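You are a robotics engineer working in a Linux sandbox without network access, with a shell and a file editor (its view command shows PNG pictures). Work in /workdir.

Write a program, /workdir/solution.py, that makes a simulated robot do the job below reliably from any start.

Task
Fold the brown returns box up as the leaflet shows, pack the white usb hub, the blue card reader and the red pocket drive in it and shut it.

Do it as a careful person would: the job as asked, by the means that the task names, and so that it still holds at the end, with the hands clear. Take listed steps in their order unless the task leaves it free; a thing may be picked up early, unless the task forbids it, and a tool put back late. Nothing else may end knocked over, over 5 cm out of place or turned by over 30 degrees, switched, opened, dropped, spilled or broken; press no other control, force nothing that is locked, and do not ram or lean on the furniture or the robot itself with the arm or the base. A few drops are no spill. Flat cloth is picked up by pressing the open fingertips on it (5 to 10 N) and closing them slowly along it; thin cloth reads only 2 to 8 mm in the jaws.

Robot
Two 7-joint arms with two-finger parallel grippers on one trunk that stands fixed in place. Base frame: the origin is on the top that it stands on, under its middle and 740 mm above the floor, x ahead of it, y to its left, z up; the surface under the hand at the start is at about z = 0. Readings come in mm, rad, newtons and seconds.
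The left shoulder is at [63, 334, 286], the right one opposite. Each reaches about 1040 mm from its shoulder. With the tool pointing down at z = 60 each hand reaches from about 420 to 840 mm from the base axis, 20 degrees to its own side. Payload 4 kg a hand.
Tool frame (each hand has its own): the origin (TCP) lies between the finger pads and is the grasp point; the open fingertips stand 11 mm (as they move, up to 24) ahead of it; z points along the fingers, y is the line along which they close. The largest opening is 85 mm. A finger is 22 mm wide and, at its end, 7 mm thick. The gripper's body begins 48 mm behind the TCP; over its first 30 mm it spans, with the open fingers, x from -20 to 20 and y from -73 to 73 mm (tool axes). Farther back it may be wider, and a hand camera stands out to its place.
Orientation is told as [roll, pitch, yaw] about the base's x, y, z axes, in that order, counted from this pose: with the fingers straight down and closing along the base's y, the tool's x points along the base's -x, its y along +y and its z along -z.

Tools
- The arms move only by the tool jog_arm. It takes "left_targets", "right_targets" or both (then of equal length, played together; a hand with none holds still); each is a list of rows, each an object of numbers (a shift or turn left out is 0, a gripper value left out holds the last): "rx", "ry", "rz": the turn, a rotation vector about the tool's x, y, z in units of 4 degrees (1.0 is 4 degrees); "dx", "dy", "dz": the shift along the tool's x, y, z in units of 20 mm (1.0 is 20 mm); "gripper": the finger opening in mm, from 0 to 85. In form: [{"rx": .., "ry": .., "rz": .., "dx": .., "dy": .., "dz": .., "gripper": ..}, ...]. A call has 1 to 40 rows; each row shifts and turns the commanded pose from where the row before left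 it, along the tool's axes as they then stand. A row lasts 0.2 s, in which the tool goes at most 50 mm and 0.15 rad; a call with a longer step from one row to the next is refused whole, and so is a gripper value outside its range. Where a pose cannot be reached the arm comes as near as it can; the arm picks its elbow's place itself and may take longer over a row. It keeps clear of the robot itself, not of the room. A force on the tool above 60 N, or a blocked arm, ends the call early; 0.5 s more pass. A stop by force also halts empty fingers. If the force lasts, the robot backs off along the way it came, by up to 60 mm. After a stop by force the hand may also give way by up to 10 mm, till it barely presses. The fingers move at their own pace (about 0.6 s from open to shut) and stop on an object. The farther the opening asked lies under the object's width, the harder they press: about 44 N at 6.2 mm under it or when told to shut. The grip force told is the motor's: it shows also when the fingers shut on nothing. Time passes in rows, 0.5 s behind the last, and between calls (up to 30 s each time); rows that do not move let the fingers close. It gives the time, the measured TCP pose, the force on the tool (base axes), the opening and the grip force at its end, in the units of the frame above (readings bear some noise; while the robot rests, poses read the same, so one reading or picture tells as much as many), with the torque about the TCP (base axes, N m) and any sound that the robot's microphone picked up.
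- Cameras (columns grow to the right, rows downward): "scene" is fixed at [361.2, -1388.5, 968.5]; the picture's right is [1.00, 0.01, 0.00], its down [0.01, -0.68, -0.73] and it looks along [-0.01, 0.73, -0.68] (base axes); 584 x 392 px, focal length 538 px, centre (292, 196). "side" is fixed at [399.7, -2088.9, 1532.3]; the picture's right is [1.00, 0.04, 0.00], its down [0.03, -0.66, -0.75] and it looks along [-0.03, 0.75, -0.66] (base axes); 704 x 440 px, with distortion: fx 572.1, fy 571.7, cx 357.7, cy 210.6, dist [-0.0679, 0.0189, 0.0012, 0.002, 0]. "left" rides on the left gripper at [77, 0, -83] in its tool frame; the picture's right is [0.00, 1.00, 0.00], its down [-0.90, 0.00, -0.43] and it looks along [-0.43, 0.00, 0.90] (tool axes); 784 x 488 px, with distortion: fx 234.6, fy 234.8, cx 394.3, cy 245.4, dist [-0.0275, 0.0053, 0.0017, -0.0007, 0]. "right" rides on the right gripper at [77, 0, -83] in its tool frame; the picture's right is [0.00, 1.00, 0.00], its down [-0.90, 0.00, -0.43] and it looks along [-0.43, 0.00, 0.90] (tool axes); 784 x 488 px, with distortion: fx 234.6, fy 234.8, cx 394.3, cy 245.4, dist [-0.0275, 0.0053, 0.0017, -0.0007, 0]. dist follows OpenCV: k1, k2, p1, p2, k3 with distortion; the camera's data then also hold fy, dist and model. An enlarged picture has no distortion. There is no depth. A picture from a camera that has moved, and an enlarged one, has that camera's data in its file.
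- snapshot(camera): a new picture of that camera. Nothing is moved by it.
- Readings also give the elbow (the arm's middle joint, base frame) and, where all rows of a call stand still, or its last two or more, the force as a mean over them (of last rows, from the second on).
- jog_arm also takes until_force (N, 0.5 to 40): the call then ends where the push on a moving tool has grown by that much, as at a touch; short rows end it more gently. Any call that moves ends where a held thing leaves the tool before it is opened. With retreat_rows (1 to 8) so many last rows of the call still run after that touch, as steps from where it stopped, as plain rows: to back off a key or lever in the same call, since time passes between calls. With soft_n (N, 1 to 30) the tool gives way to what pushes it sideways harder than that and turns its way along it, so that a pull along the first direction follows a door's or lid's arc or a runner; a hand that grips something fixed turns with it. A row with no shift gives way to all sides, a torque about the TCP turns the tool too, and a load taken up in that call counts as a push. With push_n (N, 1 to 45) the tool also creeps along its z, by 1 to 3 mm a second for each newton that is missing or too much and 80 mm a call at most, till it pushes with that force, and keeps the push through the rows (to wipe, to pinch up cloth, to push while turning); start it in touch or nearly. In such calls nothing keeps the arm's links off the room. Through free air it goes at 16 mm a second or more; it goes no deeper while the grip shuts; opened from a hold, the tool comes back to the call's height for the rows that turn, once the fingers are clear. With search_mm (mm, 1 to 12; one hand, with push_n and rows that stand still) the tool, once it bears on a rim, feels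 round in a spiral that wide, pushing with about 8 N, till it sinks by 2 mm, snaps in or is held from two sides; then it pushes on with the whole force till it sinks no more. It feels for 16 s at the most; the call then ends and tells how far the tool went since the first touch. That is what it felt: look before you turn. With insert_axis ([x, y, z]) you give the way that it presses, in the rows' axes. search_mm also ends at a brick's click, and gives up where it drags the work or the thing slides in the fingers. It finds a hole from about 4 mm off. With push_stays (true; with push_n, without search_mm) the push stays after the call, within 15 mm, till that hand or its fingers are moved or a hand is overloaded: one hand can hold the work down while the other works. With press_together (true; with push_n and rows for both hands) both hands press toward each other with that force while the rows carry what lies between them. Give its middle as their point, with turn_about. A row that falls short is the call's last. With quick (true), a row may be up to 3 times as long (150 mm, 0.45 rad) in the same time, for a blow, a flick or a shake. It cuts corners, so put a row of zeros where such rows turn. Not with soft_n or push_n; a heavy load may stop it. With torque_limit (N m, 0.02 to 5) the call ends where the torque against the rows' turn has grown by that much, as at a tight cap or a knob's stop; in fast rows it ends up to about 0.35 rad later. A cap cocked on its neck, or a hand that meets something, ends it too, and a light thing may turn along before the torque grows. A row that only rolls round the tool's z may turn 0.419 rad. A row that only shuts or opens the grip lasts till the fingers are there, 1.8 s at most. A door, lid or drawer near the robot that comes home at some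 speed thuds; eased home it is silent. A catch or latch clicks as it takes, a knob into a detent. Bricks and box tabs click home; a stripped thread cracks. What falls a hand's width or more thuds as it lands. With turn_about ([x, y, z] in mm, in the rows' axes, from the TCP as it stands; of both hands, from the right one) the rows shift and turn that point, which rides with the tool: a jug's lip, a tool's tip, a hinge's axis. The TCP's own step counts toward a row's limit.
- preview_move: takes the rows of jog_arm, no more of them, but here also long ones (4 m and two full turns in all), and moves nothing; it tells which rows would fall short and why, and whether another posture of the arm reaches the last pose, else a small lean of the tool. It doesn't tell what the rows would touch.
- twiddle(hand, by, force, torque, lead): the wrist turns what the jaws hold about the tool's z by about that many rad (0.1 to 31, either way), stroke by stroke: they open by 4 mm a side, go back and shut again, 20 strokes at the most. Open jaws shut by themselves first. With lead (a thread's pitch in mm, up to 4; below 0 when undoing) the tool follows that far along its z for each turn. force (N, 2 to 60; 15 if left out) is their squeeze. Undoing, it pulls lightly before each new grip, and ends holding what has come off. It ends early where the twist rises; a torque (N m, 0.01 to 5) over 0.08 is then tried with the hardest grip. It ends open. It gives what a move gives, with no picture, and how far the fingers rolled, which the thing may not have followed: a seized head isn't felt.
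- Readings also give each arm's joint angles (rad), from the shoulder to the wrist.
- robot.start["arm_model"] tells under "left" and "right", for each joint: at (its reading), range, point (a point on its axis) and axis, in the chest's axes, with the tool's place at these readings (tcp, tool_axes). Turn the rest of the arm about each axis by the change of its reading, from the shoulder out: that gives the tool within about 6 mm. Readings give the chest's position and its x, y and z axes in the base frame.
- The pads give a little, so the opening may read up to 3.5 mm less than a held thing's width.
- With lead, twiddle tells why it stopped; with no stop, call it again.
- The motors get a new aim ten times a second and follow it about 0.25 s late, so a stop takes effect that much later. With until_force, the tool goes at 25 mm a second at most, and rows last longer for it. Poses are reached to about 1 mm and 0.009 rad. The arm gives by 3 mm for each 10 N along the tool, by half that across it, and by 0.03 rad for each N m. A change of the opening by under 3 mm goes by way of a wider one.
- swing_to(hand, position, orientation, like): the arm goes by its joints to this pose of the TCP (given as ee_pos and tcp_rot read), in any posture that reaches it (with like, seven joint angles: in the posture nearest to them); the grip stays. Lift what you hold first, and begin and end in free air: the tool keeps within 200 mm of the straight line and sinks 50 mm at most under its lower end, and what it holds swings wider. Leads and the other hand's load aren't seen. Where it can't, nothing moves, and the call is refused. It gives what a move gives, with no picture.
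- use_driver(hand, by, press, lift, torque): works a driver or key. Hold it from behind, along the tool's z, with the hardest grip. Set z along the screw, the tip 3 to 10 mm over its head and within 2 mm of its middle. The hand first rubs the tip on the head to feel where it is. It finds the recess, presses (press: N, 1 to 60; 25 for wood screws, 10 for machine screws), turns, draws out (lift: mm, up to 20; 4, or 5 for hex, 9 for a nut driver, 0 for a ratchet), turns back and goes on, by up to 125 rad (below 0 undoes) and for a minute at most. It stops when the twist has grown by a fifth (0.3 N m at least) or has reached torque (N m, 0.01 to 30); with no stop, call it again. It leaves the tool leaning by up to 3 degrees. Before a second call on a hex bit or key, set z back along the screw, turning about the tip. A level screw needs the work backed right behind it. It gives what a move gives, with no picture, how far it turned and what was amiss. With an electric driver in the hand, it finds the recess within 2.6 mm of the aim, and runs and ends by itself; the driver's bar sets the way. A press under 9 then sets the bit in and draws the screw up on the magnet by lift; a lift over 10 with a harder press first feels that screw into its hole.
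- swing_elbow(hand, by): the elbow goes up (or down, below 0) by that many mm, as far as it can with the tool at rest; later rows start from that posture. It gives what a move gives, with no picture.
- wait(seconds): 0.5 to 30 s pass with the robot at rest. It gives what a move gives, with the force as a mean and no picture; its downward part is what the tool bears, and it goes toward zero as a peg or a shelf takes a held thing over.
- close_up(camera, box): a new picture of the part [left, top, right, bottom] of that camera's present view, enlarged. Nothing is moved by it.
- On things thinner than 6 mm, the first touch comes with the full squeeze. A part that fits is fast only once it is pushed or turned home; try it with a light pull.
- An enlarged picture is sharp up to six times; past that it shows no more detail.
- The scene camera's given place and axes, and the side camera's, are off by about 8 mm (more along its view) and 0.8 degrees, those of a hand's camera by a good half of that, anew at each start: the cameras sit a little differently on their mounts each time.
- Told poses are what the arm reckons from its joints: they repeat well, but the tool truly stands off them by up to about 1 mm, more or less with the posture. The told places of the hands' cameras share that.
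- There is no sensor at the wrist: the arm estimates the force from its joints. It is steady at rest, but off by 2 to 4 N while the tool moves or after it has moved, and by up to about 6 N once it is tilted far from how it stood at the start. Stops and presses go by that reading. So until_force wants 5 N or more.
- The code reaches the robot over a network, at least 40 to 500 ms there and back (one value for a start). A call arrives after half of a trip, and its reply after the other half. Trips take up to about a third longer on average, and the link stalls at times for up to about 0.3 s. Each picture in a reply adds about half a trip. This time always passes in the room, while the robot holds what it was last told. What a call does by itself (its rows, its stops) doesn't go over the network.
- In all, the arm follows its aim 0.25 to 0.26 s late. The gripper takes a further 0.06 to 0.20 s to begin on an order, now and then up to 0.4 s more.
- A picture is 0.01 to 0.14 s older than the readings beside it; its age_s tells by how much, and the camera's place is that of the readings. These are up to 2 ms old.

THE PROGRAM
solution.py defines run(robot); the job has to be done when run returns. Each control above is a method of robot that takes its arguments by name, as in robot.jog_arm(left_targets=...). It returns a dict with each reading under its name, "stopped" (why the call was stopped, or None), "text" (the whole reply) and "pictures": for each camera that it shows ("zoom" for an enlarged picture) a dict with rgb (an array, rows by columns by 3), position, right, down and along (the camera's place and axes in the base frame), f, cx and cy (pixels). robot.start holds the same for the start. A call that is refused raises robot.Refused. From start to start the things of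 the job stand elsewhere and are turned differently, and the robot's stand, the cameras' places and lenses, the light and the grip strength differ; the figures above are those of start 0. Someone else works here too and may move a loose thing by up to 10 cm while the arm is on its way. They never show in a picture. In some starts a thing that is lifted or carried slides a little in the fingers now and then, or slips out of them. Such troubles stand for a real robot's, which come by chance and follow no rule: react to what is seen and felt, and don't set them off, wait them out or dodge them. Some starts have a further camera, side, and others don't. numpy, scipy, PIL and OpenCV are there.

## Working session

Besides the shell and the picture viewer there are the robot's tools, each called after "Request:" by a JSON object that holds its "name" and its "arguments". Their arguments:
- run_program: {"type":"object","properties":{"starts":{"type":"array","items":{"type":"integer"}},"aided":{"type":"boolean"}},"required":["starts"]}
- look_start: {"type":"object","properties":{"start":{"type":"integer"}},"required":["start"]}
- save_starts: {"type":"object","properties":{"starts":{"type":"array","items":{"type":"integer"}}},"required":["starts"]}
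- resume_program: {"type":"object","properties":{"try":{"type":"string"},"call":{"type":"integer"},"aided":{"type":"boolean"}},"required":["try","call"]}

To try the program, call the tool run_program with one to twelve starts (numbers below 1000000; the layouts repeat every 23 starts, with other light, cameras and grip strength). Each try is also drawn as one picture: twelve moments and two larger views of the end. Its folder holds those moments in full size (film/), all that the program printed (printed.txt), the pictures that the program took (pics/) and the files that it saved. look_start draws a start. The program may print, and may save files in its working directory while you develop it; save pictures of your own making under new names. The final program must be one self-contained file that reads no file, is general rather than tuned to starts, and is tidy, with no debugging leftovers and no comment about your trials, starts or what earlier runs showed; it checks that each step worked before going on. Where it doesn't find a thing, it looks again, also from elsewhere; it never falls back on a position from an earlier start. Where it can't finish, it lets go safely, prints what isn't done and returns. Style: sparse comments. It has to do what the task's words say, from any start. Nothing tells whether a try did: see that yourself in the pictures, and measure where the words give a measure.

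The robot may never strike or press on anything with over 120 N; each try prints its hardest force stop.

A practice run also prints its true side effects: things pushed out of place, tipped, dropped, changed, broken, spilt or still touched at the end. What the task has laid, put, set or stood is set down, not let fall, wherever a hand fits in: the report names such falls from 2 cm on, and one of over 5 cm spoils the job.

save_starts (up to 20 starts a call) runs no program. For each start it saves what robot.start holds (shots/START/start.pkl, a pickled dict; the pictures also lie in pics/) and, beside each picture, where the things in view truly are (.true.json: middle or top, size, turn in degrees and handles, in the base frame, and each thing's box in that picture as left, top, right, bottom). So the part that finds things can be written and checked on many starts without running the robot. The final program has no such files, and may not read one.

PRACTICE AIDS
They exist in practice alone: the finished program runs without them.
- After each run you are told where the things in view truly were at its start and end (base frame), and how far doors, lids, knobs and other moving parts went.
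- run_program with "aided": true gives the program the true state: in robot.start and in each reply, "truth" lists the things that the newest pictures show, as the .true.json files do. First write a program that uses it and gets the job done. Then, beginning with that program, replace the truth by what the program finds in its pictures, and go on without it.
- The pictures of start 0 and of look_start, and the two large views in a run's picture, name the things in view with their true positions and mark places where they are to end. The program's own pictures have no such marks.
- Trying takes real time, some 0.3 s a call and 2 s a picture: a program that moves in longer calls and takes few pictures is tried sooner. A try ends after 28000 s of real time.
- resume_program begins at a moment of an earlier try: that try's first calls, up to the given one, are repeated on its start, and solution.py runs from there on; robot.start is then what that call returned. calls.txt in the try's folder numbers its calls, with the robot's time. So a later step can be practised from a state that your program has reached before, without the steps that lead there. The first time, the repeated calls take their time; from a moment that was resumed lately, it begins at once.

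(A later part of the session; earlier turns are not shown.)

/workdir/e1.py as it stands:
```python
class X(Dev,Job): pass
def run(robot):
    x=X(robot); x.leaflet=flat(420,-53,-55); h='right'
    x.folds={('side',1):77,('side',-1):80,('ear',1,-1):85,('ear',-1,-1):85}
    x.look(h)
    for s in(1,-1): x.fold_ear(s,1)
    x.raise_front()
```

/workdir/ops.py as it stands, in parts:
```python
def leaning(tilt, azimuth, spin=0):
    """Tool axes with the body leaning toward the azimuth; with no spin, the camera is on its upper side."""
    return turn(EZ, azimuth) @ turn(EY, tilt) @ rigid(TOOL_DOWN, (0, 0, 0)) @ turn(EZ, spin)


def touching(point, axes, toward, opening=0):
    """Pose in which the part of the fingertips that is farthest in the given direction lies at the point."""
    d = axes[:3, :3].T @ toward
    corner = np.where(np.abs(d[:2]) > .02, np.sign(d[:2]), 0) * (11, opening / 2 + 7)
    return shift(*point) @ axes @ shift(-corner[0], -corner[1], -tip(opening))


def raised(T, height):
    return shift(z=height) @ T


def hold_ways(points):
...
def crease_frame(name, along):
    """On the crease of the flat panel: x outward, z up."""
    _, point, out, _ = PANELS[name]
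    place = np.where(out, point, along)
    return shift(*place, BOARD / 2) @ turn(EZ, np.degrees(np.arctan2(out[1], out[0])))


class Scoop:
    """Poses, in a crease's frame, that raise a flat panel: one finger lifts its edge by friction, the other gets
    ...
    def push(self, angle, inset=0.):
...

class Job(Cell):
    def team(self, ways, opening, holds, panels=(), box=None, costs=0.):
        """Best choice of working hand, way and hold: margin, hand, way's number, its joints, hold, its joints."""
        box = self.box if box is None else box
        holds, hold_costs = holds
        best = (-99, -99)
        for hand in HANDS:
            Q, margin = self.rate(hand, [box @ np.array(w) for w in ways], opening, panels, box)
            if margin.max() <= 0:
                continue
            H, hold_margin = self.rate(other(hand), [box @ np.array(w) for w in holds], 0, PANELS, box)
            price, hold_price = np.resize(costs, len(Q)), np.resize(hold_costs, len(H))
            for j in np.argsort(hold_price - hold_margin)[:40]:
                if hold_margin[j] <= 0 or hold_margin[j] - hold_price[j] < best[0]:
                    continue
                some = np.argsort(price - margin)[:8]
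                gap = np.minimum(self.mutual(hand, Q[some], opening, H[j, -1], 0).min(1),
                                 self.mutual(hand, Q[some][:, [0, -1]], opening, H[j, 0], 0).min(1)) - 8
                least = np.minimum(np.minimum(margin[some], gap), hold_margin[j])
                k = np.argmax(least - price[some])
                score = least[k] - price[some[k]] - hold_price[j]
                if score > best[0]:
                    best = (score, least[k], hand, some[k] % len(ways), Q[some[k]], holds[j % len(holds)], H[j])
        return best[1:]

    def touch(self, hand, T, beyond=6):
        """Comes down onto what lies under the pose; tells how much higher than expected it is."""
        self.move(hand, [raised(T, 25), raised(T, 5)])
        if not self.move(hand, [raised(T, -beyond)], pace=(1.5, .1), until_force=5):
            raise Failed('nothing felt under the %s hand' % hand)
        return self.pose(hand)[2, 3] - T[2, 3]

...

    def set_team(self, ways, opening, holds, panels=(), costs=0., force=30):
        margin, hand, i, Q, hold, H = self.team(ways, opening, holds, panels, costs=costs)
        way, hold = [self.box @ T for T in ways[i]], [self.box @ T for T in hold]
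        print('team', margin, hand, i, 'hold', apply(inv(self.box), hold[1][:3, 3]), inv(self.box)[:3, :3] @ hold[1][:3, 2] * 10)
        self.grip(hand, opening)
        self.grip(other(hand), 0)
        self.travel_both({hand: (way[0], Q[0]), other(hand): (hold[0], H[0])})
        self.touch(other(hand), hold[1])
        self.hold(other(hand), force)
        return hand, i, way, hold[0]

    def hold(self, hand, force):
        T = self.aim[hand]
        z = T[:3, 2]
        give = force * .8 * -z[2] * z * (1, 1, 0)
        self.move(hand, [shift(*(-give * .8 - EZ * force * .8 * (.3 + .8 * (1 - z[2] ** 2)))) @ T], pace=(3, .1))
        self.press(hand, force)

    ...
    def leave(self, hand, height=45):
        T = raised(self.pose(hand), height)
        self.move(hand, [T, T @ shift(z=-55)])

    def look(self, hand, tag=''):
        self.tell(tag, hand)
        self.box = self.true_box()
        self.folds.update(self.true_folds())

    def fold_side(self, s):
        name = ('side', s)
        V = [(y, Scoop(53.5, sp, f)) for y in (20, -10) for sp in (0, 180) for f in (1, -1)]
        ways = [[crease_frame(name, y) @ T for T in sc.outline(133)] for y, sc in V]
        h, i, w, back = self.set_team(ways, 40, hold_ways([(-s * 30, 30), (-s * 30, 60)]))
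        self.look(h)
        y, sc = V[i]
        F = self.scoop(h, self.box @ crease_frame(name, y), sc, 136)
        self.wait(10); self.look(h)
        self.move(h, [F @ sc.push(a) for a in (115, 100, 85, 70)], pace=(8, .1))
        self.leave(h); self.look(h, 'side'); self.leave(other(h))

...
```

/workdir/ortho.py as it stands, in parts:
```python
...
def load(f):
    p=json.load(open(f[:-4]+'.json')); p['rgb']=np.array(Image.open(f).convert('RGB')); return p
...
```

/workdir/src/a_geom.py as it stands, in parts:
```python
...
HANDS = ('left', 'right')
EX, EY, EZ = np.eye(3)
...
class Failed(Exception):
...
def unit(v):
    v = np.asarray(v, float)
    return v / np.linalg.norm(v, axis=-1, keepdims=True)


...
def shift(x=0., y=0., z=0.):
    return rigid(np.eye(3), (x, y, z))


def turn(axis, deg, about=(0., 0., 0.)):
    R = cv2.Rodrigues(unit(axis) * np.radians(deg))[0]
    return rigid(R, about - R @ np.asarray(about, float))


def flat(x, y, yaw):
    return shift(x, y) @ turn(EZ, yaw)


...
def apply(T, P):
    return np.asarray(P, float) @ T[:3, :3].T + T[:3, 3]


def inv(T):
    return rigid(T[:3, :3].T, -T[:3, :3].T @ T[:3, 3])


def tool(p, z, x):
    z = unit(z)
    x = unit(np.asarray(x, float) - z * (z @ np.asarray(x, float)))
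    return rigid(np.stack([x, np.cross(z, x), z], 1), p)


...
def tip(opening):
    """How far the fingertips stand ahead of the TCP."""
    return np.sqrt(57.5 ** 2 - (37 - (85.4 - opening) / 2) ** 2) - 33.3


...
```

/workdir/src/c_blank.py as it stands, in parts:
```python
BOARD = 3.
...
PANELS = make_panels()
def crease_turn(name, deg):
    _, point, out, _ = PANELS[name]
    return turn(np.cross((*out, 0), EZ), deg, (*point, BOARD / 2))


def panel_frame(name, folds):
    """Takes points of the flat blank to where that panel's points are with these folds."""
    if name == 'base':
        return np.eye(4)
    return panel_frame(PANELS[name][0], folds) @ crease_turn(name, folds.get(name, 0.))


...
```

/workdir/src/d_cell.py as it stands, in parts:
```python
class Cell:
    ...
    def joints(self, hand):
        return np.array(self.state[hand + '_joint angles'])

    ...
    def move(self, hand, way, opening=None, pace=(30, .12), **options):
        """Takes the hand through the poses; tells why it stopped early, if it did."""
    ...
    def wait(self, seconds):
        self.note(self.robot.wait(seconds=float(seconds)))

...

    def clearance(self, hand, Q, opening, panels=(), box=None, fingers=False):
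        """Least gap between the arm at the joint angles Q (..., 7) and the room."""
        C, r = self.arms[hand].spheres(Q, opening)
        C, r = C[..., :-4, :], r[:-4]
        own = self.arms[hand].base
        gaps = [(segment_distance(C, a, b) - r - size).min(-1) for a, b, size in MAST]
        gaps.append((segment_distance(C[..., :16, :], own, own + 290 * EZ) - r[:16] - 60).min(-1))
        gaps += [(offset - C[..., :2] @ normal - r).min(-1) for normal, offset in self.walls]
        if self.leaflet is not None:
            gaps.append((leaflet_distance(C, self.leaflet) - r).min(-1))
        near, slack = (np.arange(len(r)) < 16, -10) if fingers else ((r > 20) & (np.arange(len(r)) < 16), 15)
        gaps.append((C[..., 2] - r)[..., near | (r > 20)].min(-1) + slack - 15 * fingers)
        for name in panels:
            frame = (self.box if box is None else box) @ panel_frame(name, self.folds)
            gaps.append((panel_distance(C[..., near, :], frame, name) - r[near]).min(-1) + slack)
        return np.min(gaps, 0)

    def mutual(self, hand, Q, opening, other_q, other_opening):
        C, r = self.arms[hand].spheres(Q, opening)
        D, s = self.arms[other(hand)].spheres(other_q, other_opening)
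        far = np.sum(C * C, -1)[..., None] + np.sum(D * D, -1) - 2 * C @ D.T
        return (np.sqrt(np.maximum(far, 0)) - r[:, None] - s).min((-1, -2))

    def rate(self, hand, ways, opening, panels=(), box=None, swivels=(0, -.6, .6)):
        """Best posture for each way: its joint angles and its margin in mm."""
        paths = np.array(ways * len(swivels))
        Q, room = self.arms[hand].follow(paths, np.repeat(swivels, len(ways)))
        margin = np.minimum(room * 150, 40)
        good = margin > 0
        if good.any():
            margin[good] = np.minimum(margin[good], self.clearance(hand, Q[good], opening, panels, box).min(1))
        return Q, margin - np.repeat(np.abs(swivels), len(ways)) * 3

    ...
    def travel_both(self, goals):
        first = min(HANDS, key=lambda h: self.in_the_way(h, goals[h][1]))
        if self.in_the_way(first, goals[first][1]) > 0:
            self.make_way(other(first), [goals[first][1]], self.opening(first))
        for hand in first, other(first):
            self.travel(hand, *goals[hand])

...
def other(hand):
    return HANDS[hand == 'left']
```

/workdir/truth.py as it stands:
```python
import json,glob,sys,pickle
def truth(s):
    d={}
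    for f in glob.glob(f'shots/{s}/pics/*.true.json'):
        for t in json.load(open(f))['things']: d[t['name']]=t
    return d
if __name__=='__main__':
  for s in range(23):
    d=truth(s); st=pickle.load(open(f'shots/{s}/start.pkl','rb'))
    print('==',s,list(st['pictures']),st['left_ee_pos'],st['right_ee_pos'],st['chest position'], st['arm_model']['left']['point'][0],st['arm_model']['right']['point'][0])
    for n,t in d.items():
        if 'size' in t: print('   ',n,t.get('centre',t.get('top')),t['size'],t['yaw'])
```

```bash
cd /workdir; python3 - <<'E'
s=open('ops.py').read()
a=s.index('class Job')
head=s[:a]
head+='''class Fold:
    """A step that one hand does while the other holds the blank down; its poses are in the box's frame."""
    costs, force, panels = 0., 30, ()

    def prepare(self, variants, hold_points, folds):
        self.variants, self.folds = variants, dict(folds)
        self.ways = np.array([self.outline(v) for v in variants])
        holds, self.hold_costs = hold_ways(hold_points)
        self.holds = np.array(holds)


class EdgeFold(Fold):
    opening = Scoop.OPENING

    def __init__(self, name, length, alongs, last, hold_points, folds, lean=15):
        self.name, self.last = name, last
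        self.prepare([(crease_frame(name, a), Scoop(length, spin, first, lean))
                      for a in alongs for spin in (0, 180) for first in (1, -1)], hold_points, folds)

    def outline(self, variant):
        frame, scoop = variant
        return [frame @ T for T in scoop.outline(self.last)]


def side_fold(s, folds):
    return EdgeFold(('side', s), 53.5, (20, -10), 136, [(-s * 30, 30), (-s * 30, 60), (-s * 30, -30)], folds)


class EarFold(Fold):
    opening, force, costs = 30, 18, (0, 4, 4)

    def __init__(self, s, e, folds):
        self.name = ('ear', s, e)
        self.prepare([(spin, slant) for spin in (1, -1) for slant in (0, 15, -15)],
                     [(-s * 40, -e * 30), (0, 108), (0, 170), (0, 240), (0, -108), (0, -165)], folds)

    def way(self, variant, angles):
        (spin, slant), (_, s, e) = variant, self.name
        grip = turn(EZ, slant, (s * 131, e * 122, 0)) @ tool((s * (131 + tip(3)), e * 122, BOARD / 2), -s * EX, spin * EY)
        return [panel_frame(self.name, {**self.folds, self.name: a}) @ grip for a in angles]

    def outline(self, variant):
        way = self.way(variant, (0, 35, 70, 105, 145, 90))
        return [way[0] @ shift(z=-80)] + way + [way[-1] @ shift(z=-80)]


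class FrontRaise(Fold):
    opening = Scoop.OPENING
    top = shift(0, 3) @ crease_frame('inner', 0)

    def __init__(self, folds):
        self.prepare([Scoop(55.2, spin, first, 5) for spin in (0, 180) for first in (1, -1)],
                     [(0, 30), (0, 0), (0, 108)], folds)

    def way(self, scoop, steps):
        P = self.top[:3, 3]
        return [shift(*apply(crease_turn('front', wall), P) - P) @ self.top @ scoop.push(wall + roll) for wall, roll in steps]

    def outline(self, scoop):
        way = [self.top @ T for T in scoop.outline(45)[:4]] + self.way(scoop, ((45, 45), (90, 50), (45, 15)))
        return way + [raised(way[-1], 60)]


class FrontRoll(Fold):
    opening, force = 60, 25
    STEPS = [(42, 18), (55, 30), (70, 45), (85, 60), (90, 75), (90, 90)]

    def __init__(self, folds):
        self.prepare([0, 180], [(0, 50), (0, 108), (0, 170), (0, 240)], folds)

    def pushing(self, spin, wall, roll):
        P = apply(panel_frame('inner', {'front': wall, 'rim': roll / 2, 'inner': roll / 2}), (0, -181, 0))
        return touching(P, leaning(0, 0, spin), EY, self.opening)

    def astride(self, spin, z, opening):
        return shift(0, -84 + opening / 2, z + tip(opening)) @ leaning(0, 0, spin)

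    def outline(self, spin):
        way = [self.pushing(spin, *step) for step in self.STEPS[::2]]
        return [raised(way[0], 70)] + way + [self.astride(spin, 18, 36), self.astride(spin, 110, 36)]


'''
body=s[a:]
a=body.index('    def team'); b=body.index('    def touch')
body=body[:a]+'''    def team(self, fold, box, enough=99):
        """Best choice for a fold: score, margin, working hand, variant, its joints, the hold and its joints."""
        best = (-99, -99)
        for hand in HANDS:
            Q, margin = self.rate(hand, box @ fold.ways, fold.opening, fold.panels, box, fold.folds)
            if margin.max() <= 0:
                continue
            H, hold_margin = self.rate(other(hand), box @ fold.holds, 0, PANELS, box, fold.folds)
            price, hold_price = np.resize(fold.costs, len(Q)), np.resize(fold.hold_costs, len(H))
            some = np.argsort(price - margin)[:6]
            for j in np.argsort(hold_price - hold_margin)[:60]:
                if hold_margin[j] <= 0 or min(hold_margin[j], margin.max()) - hold_price[j] <= best[0] or best[0] > enough:
                    continue
                gap = np.minimum(self.mutual(hand, Q[some], fold.opening, H[j, -1], 0).min(1),
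                                 self.mutual(hand, Q[some][:, [0, -1]], fold.opening, H[j, 0], 0).min(1)) - 8
                least = np.minimum(np.minimum(margin[some], gap), hold_margin[j])
                k = np.argmax(least - price[some])
                score = least[k] - price[some[k]] - hold_price[j]
                if score > best[0] and least[k] > 0:
                    best = (score, least[k], hand, some[k] % len(fold.ways), Q[some[k]], fold.holds[j % len(fold.holds)], H[j])
        return best

'''+body[b:]
a=body.index('    def set_team'); b=body.index('    def hold(')
body=body[:a]+'''    def set_team(self, fold):
        best = self.team(fold, self.box)
        if best[1] <= 0:
            raise Failed('the hands cannot get at the blank')
        _, margin, hand, i, Q, hold, H = best
        print('team %.0f' % margin, hand, i, 'hold', hold[1][:3, 3], hold[1][:3, 2] * 10)
        self.grip(hand, fold.opening)
        self.grip(other(hand), 0)
        self.travel_both({hand: (self.box @ fold.ways[i, 0], Q[0]), other(hand): (self.box @ hold[0], H[0])})
        self.touch(other(hand), self.box @ hold[1])
        self.hold(other(hand), fold.force)
        self.look(hand)
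        return hand, fold.variants[i]

'''+body[b:]
a=body.index('    def fold_side')
body=body[:a]+'''    def fold_edge(self, fold, rest, preload=6):
        h, (frame, sc) = self.set_team(fold)
        F = self.scoop(h, self.box @ frame, sc, fold.last, preload)
        self.wait(10); self.look(h)
        self.move(h, [F @ sc.push(a) for a in np.linspace(fold.last, rest - 10, 6)], pace=(8, .1))
        self.leave(h); self.look(h, 'edge'); self.leave(other(h))

    def fold_ear(self, s, e):
        fold = EarFold(s, e, self.folds)
        h, v = self.set_team(fold)
        W = lambda a: [self.box @ T for T in fold.way(v, a)]
        self.move(h, [W([0])[0] @ shift(z=-40), W([0])[0]], pace=(15, .1))
        print('grip', self.grip(h, 0))
        self.move(h, W(range(0, 146, 5)), pace=(15, .1))
        self.wait(6)
        self.move(h, W(range(140, 84, -5)), pace=(15, .1))
        self.grip(h, 25)
        self.move(h, [self.aim[h] @ shift(z=-80)]); self.look(h, 'ear'); self.leave(other(h))

    def raise_front(self):
        fold = FrontRaise(self.folds)
        h, sc = self.set_team(fold)
        B = self.scoop(h, self.box @ fold.top, sc, 45) @ inv(fold.top); self.look(h, 'cracked')
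        for part in ([(b, 45) for b in range(5, 46, 5)], [(b, 45) for b in range(50, 91, 5)]):
            self.move(h, [B @ T for T in fold.way(sc, part)], pace=(7, .1)); self.hand(h); self.look(h, 'up')
        self.wait(6)
        self.move(h, [B @ T for T in fold.way(sc, ((75, 35), (60, 25), (45, 15), (35, 15)))], pace=(12, .1))
        self.leave(h); self.look(h, 'rest'); self.leave(other(h))

    def roll_front(self):
        f = FrontRoll(self.folds)
        h, sp = self.set_team(f)
        B = self.box
        self.move(h, [B @ f.pushing(sp, *f.STEPS[0])], pace=(15, .1))
        self.move(h, [B @ f.pushing(sp, *a) for a in f.STEPS], pace=(6, .1)); self.hand(h); self.look(h, 'level')
        self.move(h, [B @ f.pushing(sp, 90, 105)], pace=(4, .1))
        self.move(h, [B @ shift(0, 42 - o) @ f.astride(sp, 48, o) for o in (54, 48, 42)], (54, 48, 42), pace=(4, .1)); self.hand(h); self.look(h, 'astride')
        self.move(h, [B @ f.astride(sp, 35, 38), B @ f.astride(sp, 22, 34)], (38, 34), pace=(4, .1)); self.hand(h); self.look(h, 'down')
        for o in (28, 22, 16, 10):
            self.move(h, [B @ f.astride(sp, 19, o)], o, pace=(2, .1)); self.hand(h); self.look(h, o)
        print(self.grip(h, 0)); self.look(h, 'pinched')
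        self.grip(h, 25); self.leave(h); self.look(h, 'free'); self.leave(other(h))


def wall_folds():
    folds, steps = {}, []
    for s in (1, -1):
        steps.append(side_fold(s, folds))
        folds['side', s] = 79
    for e in (-1, 1):
        for s in (1, -1):
            steps.append(EarFold(s, e, folds))
            folds['ear', s, e] = 85
    steps.append(FrontRaise(folds))
    steps.append(FrontRoll({**folds, 'front': 52, 'rim': 12, 'inner': 12}))
    return steps
'''
open('ops.py','w').write(head+body)
s=open('src/d_cell.py').read()
s=s.replace("def clearance(self, hand, Q, opening, panels=(), box=None, fingers=False):","def clearance(self, hand, Q, opening, panels=(), box=None, folds=None, fingers=False):")
s=s.replace("panel_frame(name, self.folds)","panel_frame(name, self.folds if folds is None else folds)")
s=s.replace("panels=(), box=None, swivels","panels=(), box=None, folds=None, swivels").replace("np.array(ways * len(swivels))","np.concatenate([ways] * len(swivels))").replace("opening, panels, box).min(1)","opening, panels, box, folds).min(1)")
open('src/d_cell.py','w').write(s)
E
cat > off.py <<'E'
import glob,pickle,time,sys
exec(''.join(open(f).read() for f in sorted(glob.glob('/workdir/src/*.py'))+['/workdir/dev.py','/workdir/ops.py']))
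from truth import truth
class Fake:
    def __init__(s,n): s.start=pickle.load(open(f'/workdir/shots/{n}/start.pkl','rb'))
LFAM=(1,4,5,8,9,10,14,16,21)
def uv(u,v): return (u+v)/2**.5,(v-u)/2**.5
def job(n):
    x=Job(Fake(n)); l=truth(n)['box leaflet']; x.leaflet=flat(*l['centre'][:2],l['yaw'])
    x.walls=[(np.array([1,0.]),645)] if n in LFAM else [(unit([1,1]),435)]
    return x
E
cat > t.py <<'E'
from off import *
x=job(22); steps=wall_folds()
for u,v,yaw in((625,-52,42),(660,-50,45),(660,-20,45),(690,-30,45),(660,-30,30),(660,-30,60),(620,-20,30),(700,0,20),(720,40,0)):
    t=time.time(); r=[x.team(f,flat(*uv(u,v),yaw),25) for f in steps]
    print(u,v,yaw,' '.join('%3.0f/%3.0f%s'%(b[0],b[1],b[2][0] if len(b)>2 else ' ') for b in r),'%.1fs'%(time.time()-t))
E
python3 t.py
```

```text
625 -52 42  29/ 39r  27/ 37r  33/ 38r  40/ 40r  28/ 33r -99/-99   28/ 38r  34/ 34r 0.5s
660 -50 45  25/ 40r  26/ 36r  32/ 37r  40/ 40r  27/ 36r  16/ 16r  28/ 38r  38/ 38r 0.6s
660 -20 45  29/ 39r  27/ 37r  33/ 38r  40/ 40r  19/ 19r  15/ 15r  30/ 40r  38/ 38r 0.6s
690 -30 45  25/ 40r  19/ 34r  33/ 38r  35/ 40r  31/ 40r  24/ 29r  28/ 38r  35/ 40r 0.6s
660 -30 30  25/ 40r  27/ 37r  38/ 38r  40/ 40r  34/ 34r -99/-99   30/ 40r  40/ 40r 0.5s
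660 -30 60  25/ 40r  19/ 29r  27/ 37r  35/ 40r  25/ 40r  31/ 40r  21/ 36r  33/ 38r 0.6s
620 -20 30  29/ 39r  21/ 31r  38/ 38r  40/ 40r  -1/  3r -99/-99   30/ 40r  40/ 40r 0.5s
700 0 20  25/ 40r  25/ 40r  33/ 38r  33/ 38r  24/ 24r  14/ 14r  30/ 40r  33/ 38r 0.6s
720 40 0  -0/ 10r  12/ 27r -99/-99   22/ 36r  -9/  1r -99/-99    3/ 13r   3/ 13r 0.5s
```

```bash
cd /workdir; ls; cat m; wc -l src/*.py dev.py ops.py e1.py off.py; cat src/a_geom.py src/b_arm.py src/c_blank.py
```

```text
__pycache__
dev.py
e1.py
geo.py
kin.py
m
mk.sh
mont.py
off.py
ops.py
ortho.py
pics
runs
shots
solution.py
src
start0
t.py
truth.py
v
xlib.py
#!/bin/bash
cd /workdir; cat src/*.py dev.py ops.py e1.py > solution.py; python3 -m py_compile solution.py
   75 src/a_geom.py
  103 src/b_arm.py
   54 src/c_blank.py
  201 src/d_cell.py
   38 dev.py
  306 ops.py
    7 e1.py
   11 off.py
  795 total
import numpy as np
import cv2
from scipy.optimize import least_squares
from scipy.spatial.transform import Rotation as Rot

HANDS = ('left', 'right')
EX, EY, EZ = np.eye(3)
TOOL_DOWN = np.diag([-1., 1., -1.])


class Failed(Exception):
    pass


def unit(v):
    v = np.asarray(v, float)
    return v / np.linalg.norm(v, axis=-1, keepdims=True)


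def rigid(R, p):
    T = np.eye(4)
    T[:3, :3], T[:3, 3] = R, p
    return T


def shift(x=0., y=0., z=0.):
    return rigid(np.eye(3), (x, y, z))


def turn(axis, deg, about=(0., 0., 0.)):
    R = cv2.Rodrigues(unit(axis) * np.radians(deg))[0]
    return rigid(R, about - R @ np.asarray(about, float))


def flat(x, y, yaw):
    return shift(x, y) @ turn(EZ, yaw)


def yaw_of(T):
    return np.degrees(np.arctan2(T[1, 0], T[0, 0]))


def apply(T, P):
    return np.asarray(P, float) @ T[:3, :3].T + T[:3, 3]


def inv(T):
    return rigid(T[:3, :3].T, -T[:3, :3].T @ T[:3, 3])


def tool(p, z, x):
    z = unit(z)
    x = unit(np.asarray(x, float) - z * (z @ np.asarray(x, float)))
    return rigid(np.stack([x, np.cross(z, x), z], 1), p)


def apart(A, B):
    return np.linalg.norm(B[:3, 3] - A[:3, 3]), Rot.from_matrix(A[:3, :3].T @ B[:3, :3]).magnitude()


def between(A, B, n):
    spin = Rot.from_matrix(A[:3, :3].T @ B[:3, :3]).as_rotvec()
    return [rigid(A[:3, :3] @ cv2.Rodrigues(spin * t)[0], A[:3, 3] + (B[:3, 3] - A[:3, 3]) * t)
            for t in np.arange(1, n + 1) / n]


def tip(opening):
    """How far the fingertips stand ahead of the TCP."""
    return np.sqrt(57.5 ** 2 - (37 - (85.4 - opening) / 2) ** 2) - 33.3


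def segment_distance(P, a, b):
    a, d = np.asarray(a, float), np.subtract(b, a)
    t = np.clip((P - a) @ d / (d @ d), 0, 1)
    return np.linalg.norm(P - a - t[..., None] * d, axis=-1)


def hand_spheres(opening):
    """Rows of x, y, z, radius in the tool frame."""
    half, ahead = opening / 2, tip(opening)
    balls = [(0, 0, -70, 30), (0, 0, -110, 43), (0, 0, -150, 45), (0, 0, -195, 47), (0, 0, -240, 47),
             (85, 0, -97, 22), (55, 0, -108, 14), (-45, 0, -105, 30), (56, -24, -168, 26), (56, 24, -168, 26)]
    for s in (-1, 1):
        balls += [(0, s * (half + 4), ahead - 13, 12), (0, s * (half + 12), ahead - 40, 19),
                  (0, s * (34 + .22 * opening), -48, 23)]
    return np.array(balls, float)


class Arm:
    LINKS = [(1, 3, t, 50) for t in (0, .17, .34, .5, .67, .84, 1)] + \
            [(3, 5, t, 47) for t in (.2, .4, .6, .8, 1)] + [(0, 1, t, 48) for t in (-1.1, -.6, 0, .5)]

    def __init__(self, model, chest):
        self.at = np.array(model['at'])
        self.low, self.high = np.array(model['range']).T
        self.points = np.array(model['point'] + [model['tcp']]) + chest
        self.axes = unit(model['axis'])
        self.tool_axes = Rot.from_matrix(np.array(model['tool_axes']).T).as_matrix()
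        self.skew = np.array([np.cross(np.eye(3), a) for a in self.axes])
        self.skew2 = self.skew @ self.skew
        self.base = self.points[0] * (1, 1, 0)

    def forward(self, q):
        d = (q - self.at)[..., None, None]
        E = np.eye(3) + np.sin(d) * self.skew + (1 - np.cos(d)) * self.skew2
        P, A, R = np.empty((len(q), 8, 3)), np.empty((len(q), 7, 3)), np.eye(3)
        P[:, 0] = self.points[0]
        for i in range(7):
            A[:, i] = R @ self.axes[i]
            R = R @ E[:, i]
            P[:, i + 1] = P[:, i] + R @ (self.points[i + 1] - self.points[i])
        return P, A, R @ self.tool_axes

    def inverse(self, q, T, steps):
        """Least joint motion to the poses T, as the arm's own control does it; the last joint is left free."""
        q, miss, live = q.copy(), np.zeros(len(q)), np.arange(len(q))
        low, high = np.append(self.low[:6] + .08, -99), np.append(self.high[:6] - .08, 99)
        for _ in range(steps):
            P, A, R = self.forward(q[live])
            e = np.hstack([(T[live, :3, 3] - P[:, 7]) / 300,
                           Rot.from_matrix(T[live, :3, :3] @ R.transpose(0, 2, 1)).as_rotvec()])
            miss[live] = np.linalg.norm(e, axis=1)
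            go = miss[live] > 3e-3
            live, P, A, e = live[go], P[go], A[go], e[go]
            if not len(live):
                break
            e /= np.maximum(1, miss[live] / .6)[:, None]
            J = np.concatenate([np.cross(A, P[:, 7:] - P[:, :7]) / 300, A], 2)
            dq = J @ np.linalg.solve(J.transpose(0, 2, 1) @ J + 2e-3 * np.eye(6), e[..., None])
            q[live] = np.clip(q[live] + dq[..., 0], low, high)
        return q, miss

    def seed(self, T, swivel):
        wrist = T[:, :3, 3] - 310 * T[:, :3, 2] - self.base
        sense = self.axes[0, 2]
        q = np.tile([0, .6, 0, 1.4, 0, 1.1, 0], (len(T), 1))
        q[:, 0] = sense * (np.arctan2(wrist[:, 1], wrist[:, 0]) + swivel * .7)
        q[:, 2], q[:, 4] = -sense * swivel, sense * swivel * .5
        for _ in range(2):
            _, A, R = self.forward(q)
            x, want = R[:, :, 0], T[:, :3, 0]
            q[:, 6] += np.arctan2(np.sum(np.cross(x, want) * A[:, 6], 1), np.sum(x * want, 1))
        return q

    def follow(self, paths, swivel=0., start=None):
        """Joint angles along paths (n, steps, 4, 4), and the room that each leaves to the joints' ends."""
        q = self.seed(paths[:, 0], swivel) if start is None else np.tile(start, (len(paths), 1))
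        Q, alive = np.zeros(paths.shape[:2] + (7,)), np.ones(len(paths), bool)
        for i in range(paths.shape[1]):
            if alive.any():
                q[alive], miss = self.inverse(q[alive], paths[alive, i], 8 if i else 25)
                alive[alive] = miss < .01
            Q[:, i] = q
        if start is None:
            Q[..., 6] -= np.round((Q[..., 6].max(1) + Q[..., 6].min(1)) / (4 * np.pi))[:, None] * 2 * np.pi
        room = np.minimum(Q - self.low - (0, 0, 0, .25, 0, 0, 0), self.high - Q).min((1, 2))
        return Q, np.where(alive, room, -9)

    def spheres(self, q, opening):
        """Centres (..., k, 3) and radii (k) of the balls that stand for the hand and the arm."""
        P, _, R = self.forward(q.reshape(-1, 7))
        balls = hand_spheres(opening)
        hand = P[:, 7:] + balls[:, :3] @ R.transpose(0, 2, 1)
        links = np.stack([P[:, a] + t * (P[:, b] - P[:, a]) for a, b, t, _ in self.LINKS], 1)
        centres = np.concatenate([hand, links], 1)
        return centres.reshape(q.shape[:-1] + (-1, 3)), np.append(balls[:, 3], [l[3] for l in self.LINKS])


MAST = [((0, 0, 0), (0, 0, 50), 52), ((-100, 0, 85), (50, 0, 85), 42), ((0, 0, 100), (-130, 0, 700), 30),
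        ((-110, -30, 730), (-110, 30, 730), 65)]


def leaflet_distance(P, frame):
    x, y, z = np.moveaxis(apply(inv(frame), P), -1, 0)
    across = np.stack([y, z], -1)
    side = np.minimum(segment_distance(across, (-97, 0), (60, 265)), segment_distance(across, (97, 0), (60, 265)))
    side = np.where((y < 97) & (z < (y + 97) * 1.69), 0, side)
    return np.hypot(np.maximum(np.abs(x) - 210, 0), side)


BOARD = 3.


def mirrored(points, s):
    return [(s * x, y) for x, y in points]


def symmetric(half):
    return half + mirrored(half[::-1], -1)


def make_panels():
    """name: parent, a point of the crease, the way outward, outline; all in the flat blank."""
    panels = {
        'base': (None, (0, 0), (0, 1), symmetric([(96.5, -81.5), (96.5, 81.5)])),
        'front': ('base', (0, -81.5), (0, -1), symmetric([(96.5, -81.5), (96.5, -134.5)])),
        'rim': ('front', (0, -134.5), (0, -1), symmetric([(96.5, -134.5), (96.5, -141.2)])),
        'inner': ('rim', (0, -141.2), (0, -1), symmetric([(94, -141.2), (94, -193.4)])),
        'back': ('base', (0, 81.5), (0, 1), symmetric([(96.5, 81.5), (96.5, 134.6)])),
        'lid': ('back', (0, 134.6), (0, 1), symmetric([(92, 134.6), (92, 287.8)])),
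        'flap': ('lid', (0, 287.8), (0, 1), symmetric([(90, 287.8), (90, 331.6)]))}
    for s in (-1, 1):
        panels['side', s] = ('base', (s * 96.5, 0), (s, 0),
                             mirrored([(96.5, -78), (150, -78), (150, 78), (96.5, 78)], s))
        panels['wing', s] = ('lid', (s * 92, 227), (s, 0),
                             mirrored([(92, 140), (133, 200), (133, 280), (92, 284)], s))
        for e in (-1, 1):
            panels['ear', s, e] = (('side', s), (s * 123, e * 78), (0, e),
                                   mirrored([(100, e * 78), (149, e * 78), (146, e * 137), (103, e * 137)], s))
    return panels


PANELS = make_panels()


def crease_turn(name, deg):
    _, point, out, _ = PANELS[name]
    return turn(np.cross((*out, 0), EZ), deg, (*point, BOARD / 2))


def panel_frame(name, folds):
    """Takes points of the flat blank to where that panel's points are with these folds."""
    if name == 'base':
        return np.eye(4)
    return panel_frame(PANELS[name][0], folds) @ crease_turn(name, folds.get(name, 0.))


def panel_distance(P, frame, name):
    outline = np.array(PANELS[name][3])
    low, high = np.append(outline.min(0), 0), np.append(outline.max(0), BOARD)
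    local = apply(inv(frame), P)
    return np.linalg.norm(local - np.clip(local, low, high), axis=-1)
```

```bash
cd /workdir; cat src/d_cell.py
```

```text
class Cell:
    """The robot, with what is known of the room around it."""

    def __init__(self, robot):
        self.robot = robot
        self.state = dict(robot.start)
        self.arms = {h: Arm(robot.start['arm_model'][h], robot.start['chest position']) for h in HANDS}
        self.aim = {h: self.pose(h) for h in HANDS}
        self.leaflet = None
        self.walls = []
        self.items = {}
        self.box, self.folds = None, {}

    def note(self, reply):
        self.state.update(reply)
        return reply

    def pose(self, hand):
        R = Rot.from_euler('xyz', self.state[hand + '_tcp_rot']).as_matrix() @ TOOL_DOWN
        return rigid(R, self.state[hand + '_ee_pos'])

    def joints(self, hand):
        return np.array(self.state[hand + '_joint angles'])

    def force(self, hand):
        return np.array(self.state[hand + '_ft_force'])

    def opening(self, hand):
        return self.state[hand + '_opening']

    def rows(self, hand, way, opening, pace):
        rows, last = [], self.aim[hand]
        for i, T in enumerate(way):
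            first = len(rows)
            length, angle = apart(last, T)
            for step in between(last, T, max(1, int(np.ceil(max(length / pace[0], angle / pace[1]))))):
                d = inv(last) @ step
                values = [*d[:3, 3] / 20, *np.degrees(Rot.from_matrix(d[:3, :3]).as_rotvec()) / 4]
                rows.append(dict(zip(('dx', 'dy', 'dz', 'rx', 'ry', 'rz'), map(float, values))))
                last = step
            if opening is not None:
                rows[first]['gripper'] = float(np.resize(opening, len(way))[i])
        return rows

    def move(self, hand, way, opening=None, pace=(30, .12), **options):
        """Takes the hand through the poses; tells why it stopped early, if it did."""
        rows = self.rows(hand, way, opening, pace)
        for i in range(0, len(rows), 40):
            reply = self.note(self.robot.jog_arm(**{hand + '_targets': rows[i:i + 40]}, **options))
            stopped = reply['stopped'] or ('out of reach' if 'out of reach' in reply['text'] else None)
            if stopped:
                break
        self.aim[hand] = self.pose(hand) if stopped or 'push_n' in options else way[-1]
        return stopped

    def grip(self, hand, opening):
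        self.move(hand, [self.aim[hand]], opening)
        return self.opening(hand)

    def wait(self, seconds):
        self.note(self.robot.wait(seconds=float(seconds)))

    def swing(self, hand, T, q):
        turned = Rot.from_matrix(T[:3, :3] @ TOOL_DOWN).as_euler('xyz')
        reply = self.note(self.robot.swing_to(hand=hand, position=T[:3, 3].tolist(), orientation=turned.tolist(),
                                              like=q.tolist()))
        self.aim[hand] = self.pose(hand) if reply['stopped'] else T
        return reply['stopped']

    def clearance(self, hand, Q, opening, panels=(), box=None, folds=None, fingers=False):
        """Least gap between the arm at the joint angles Q (..., 7) and the room."""
        C, r = self.arms[hand].spheres(Q, opening)
        C, r = C[..., :-4, :], r[:-4]
        own = self.arms[hand].base
        gaps = [(segment_distance(C, a, b) - r - size).min(-1) for a, b, size in MAST]
        gaps.append((segment_distance(C[..., :16, :], own, own + 290 * EZ) - r[:16] - 60).min(-1))
        gaps += [(offset - C[..., :2] @ normal - r).min(-1) for normal, offset in self.walls]
        if self.leaflet is not None:
            gaps.append((leaflet_distance(C, self.leaflet) - r).min(-1))
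        near, slack = (np.arange(len(r)) < 16, -10) if fingers else ((r > 20) & (np.arange(len(r)) < 16), 15)
        gaps.append((C[..., 2] - r)[..., near | (r > 20)].min(-1) + slack - 15 * fingers)
        for name in panels:
            frame = (self.box if box is None else box) @ panel_frame(name, self.folds if folds is None else folds)
            gaps.append((panel_distance(C[..., near, :], frame, name) - r[near]).min(-1) + slack)
        return np.min(gaps, 0)

    def mutual(self, hand, Q, opening, other_q, other_opening):
        C, r = self.arms[hand].spheres(Q, opening)
        D, s = self.arms[other(hand)].spheres(other_q, other_opening)
        far = np.sum(C * C, -1)[..., None] + np.sum(D * D, -1) - 2 * C @ D.T
        return (np.sqrt(np.maximum(far, 0)) - r[:, None] - s).min((-1, -2))

    def rate(self, hand, ways, opening, panels=(), box=None, folds=None, swivels=(0, -.6, .6)):
        """Best posture for each way: its joint angles and its margin in mm."""
        paths = np.concatenate([ways] * len(swivels))
        Q, room = self.arms[hand].follow(paths, np.repeat(swivels, len(ways)))
        margin = np.minimum(room * 150, 40)
        good = margin > 0
        if good.any():
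            margin[good] = np.minimum(margin[good], self.clearance(hand, Q[good], opening, panels, box, folds).min(1))
        return Q, margin - np.repeat(np.abs(swivels), len(ways)) * 3

    def can_swing(self, hand, a, b):
        """Whether the way by the joints from a to b is free, or at least nowhere tighter than at its ends."""
        length = np.abs(b - a)[:6].max() + np.abs(b - a)[6] / 4
        t = np.linspace(0, 1, 4 + int(length / .07))
        Q, opening = a + (b - a) * t[:, None], self.opening(hand)
        tcp = self.arms[hand].forward(Q)[0][:, 7]
        if tcp[:, 2].min() < min(tcp[0, 2], tcp[-1, 2]) - 35 or segment_distance(tcp, tcp[0], tcp[-1] + 1e-3).max() > 150:
            return False
        gap = self.free_space(hand, Q)
        return bool((gap > np.minimum(SAFE, np.minimum(gap[0] + 40 * length * t, gap[-1] + 40 * length * (1 - t))) - 3).all())

    def free_space(self, hand, Q):
        opening = self.opening(hand)
        return np.minimum(self.clearance(hand, Q, opening, PANELS if self.box is not None else (), fingers=True),
                          self.mutual(hand, Q, opening, self.joints(other(hand)), self.opening(other(hand))) - 8)

    def route(self, hand, a, b):
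        """Postures between a and b, from two trees that grow toward each other."""
        if self.can_swing(hand, a, b):
            return []
        arm, rng = self.arms[hand], np.random.default_rng(1)
        trees = [[[a]], [[b]]]
        for i in range(900):
            mine, theirs = trees[i % 2], trees[1 - i % 2]
            branch = mine[rng.integers(len(mine)) * (rng.random() < .7)]
            q = branch[-1] + ((b, a)[i % 2] - branch[-1]) * rng.uniform(0, .7, 7) * rng.integers(2)
            q = q + rng.normal(0, rng.uniform(0, .1 + i / 2500), 7)
            P, _, R = arm.forward(q[None])
            Q, room = arm.follow(rigid(R[0], P[0, 7] + EZ * rng.uniform(0, 200))[None, None], start=q)
            q = Q[0, 0]
            if room[0] < .08 or self.free_space(hand, Q[0])[0] < SAFE + 10 or not self.can_swing(hand, branch[-1], q):
                continue
            mine.append(branch + [q])
            for rest in sorted(theirs, key=lambda r: np.abs(r[-1] - q).max() + len(r) / 3)[:3]:
                if self.can_swing(hand, q, rest[-1]):
                    way = (mine[-1] + rest[::-1])[::-1 if i % 2 else 1]
                    for k in range(len(way) - 2, 0, -1):
                        if self.can_swing(hand, way[k - 1], way[k + 1]):
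                            del way[k]
                    return way[1:-1]
        raise Failed('no free way for the %s hand' % hand)

    def travel(self, hand, T, q):
        """Goes to the pose T in the posture q by a free way."""
        legs = []
        for via in self.route(hand, self.joints(hand), q):
            P, _, R = self.arms[hand].forward(via[None])
            legs.append((rigid(R[0], P[0, 7]), via))
        for pose, posture in legs + [(T, q)]:
            if self.swing(hand, pose, posture):
                raise Failed('the %s arm was stopped on its way' % hand)

    def in_the_way(self, hand, q):
        return 18 - self.mutual(hand, q, self.opening(hand), self.joints(other(hand)), self.opening(other(hand)))

    def make_way(self, hand, others, opening):
        """Takes the hand to a near place that is well clear of the other arm's postures."""
        here = self.pose(hand)
        back = unit((self.arms[hand].base - here[:3, 3]) * (1, 1, 0))
        ways = [[shift(*apply(turn(EZ, a), back * r), ) @ shift(z=z) @ here]
                for a in range(0, 360, 30) for r in (80, 160, 260, 380) for z in (20, 120, 220)]
        Q, room = self.arms[hand].follow(np.array([between(here, w[0], 4) for w in ways]), start=self.joints(hand))
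        Q = Q[:, -1]
        gap = np.minimum(self.free_space(hand, Q), room * 200)
        for q in others:
            gap = np.minimum(gap, self.mutual(hand, Q, self.opening(hand), q, opening) - 30)
        best = np.argmax(np.minimum(gap, 50) - 8 * np.abs(Q - self.joints(hand)).max(1))
        if gap[best] < 15:
            raise Failed('the %s hand cannot make way' % hand)
        self.travel(hand, ways[best][0], Q[best])

    def travel_both(self, goals):
        first = min(HANDS, key=lambda h: self.in_the_way(h, goals[h][1]))
        if self.in_the_way(first, goals[first][1]) > 0:
            self.make_way(other(first), [goals[first][1]], self.opening(first))
        for hand in first, other(first):
            self.travel(hand, *goals[hand])

    def begin(self, hand, ways, opening, panels=(), costs=0.):
        """Picks the best of the ways and goes to its beginning; gives its number."""
        Q, margin = self.rate(hand, ways, opening, panels)
        for i in np.nonzero(margin > 0)[0]:
            gap = self.mutual(hand, Q[i], opening, self.joints(other(hand)), self.opening(other(hand))).min()
            margin[i] = min(margin[i], gap - 8)
        effort = np.abs(Q[:, 0] - self.joints(hand)).max(1)
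        best = np.argmax(np.where(margin > 3, margin - 2 * effort - np.resize(costs, len(Q)), -1e3))
        if margin[best] <= 3:
            raise Failed('the %s hand cannot get there' % hand)
        self.travel(hand, ways[best % len(ways)][0], Q[best, 0])
        return best % len(ways)


SAFE = 25


def other(hand):
    return HANDS[hand == 'left']
```

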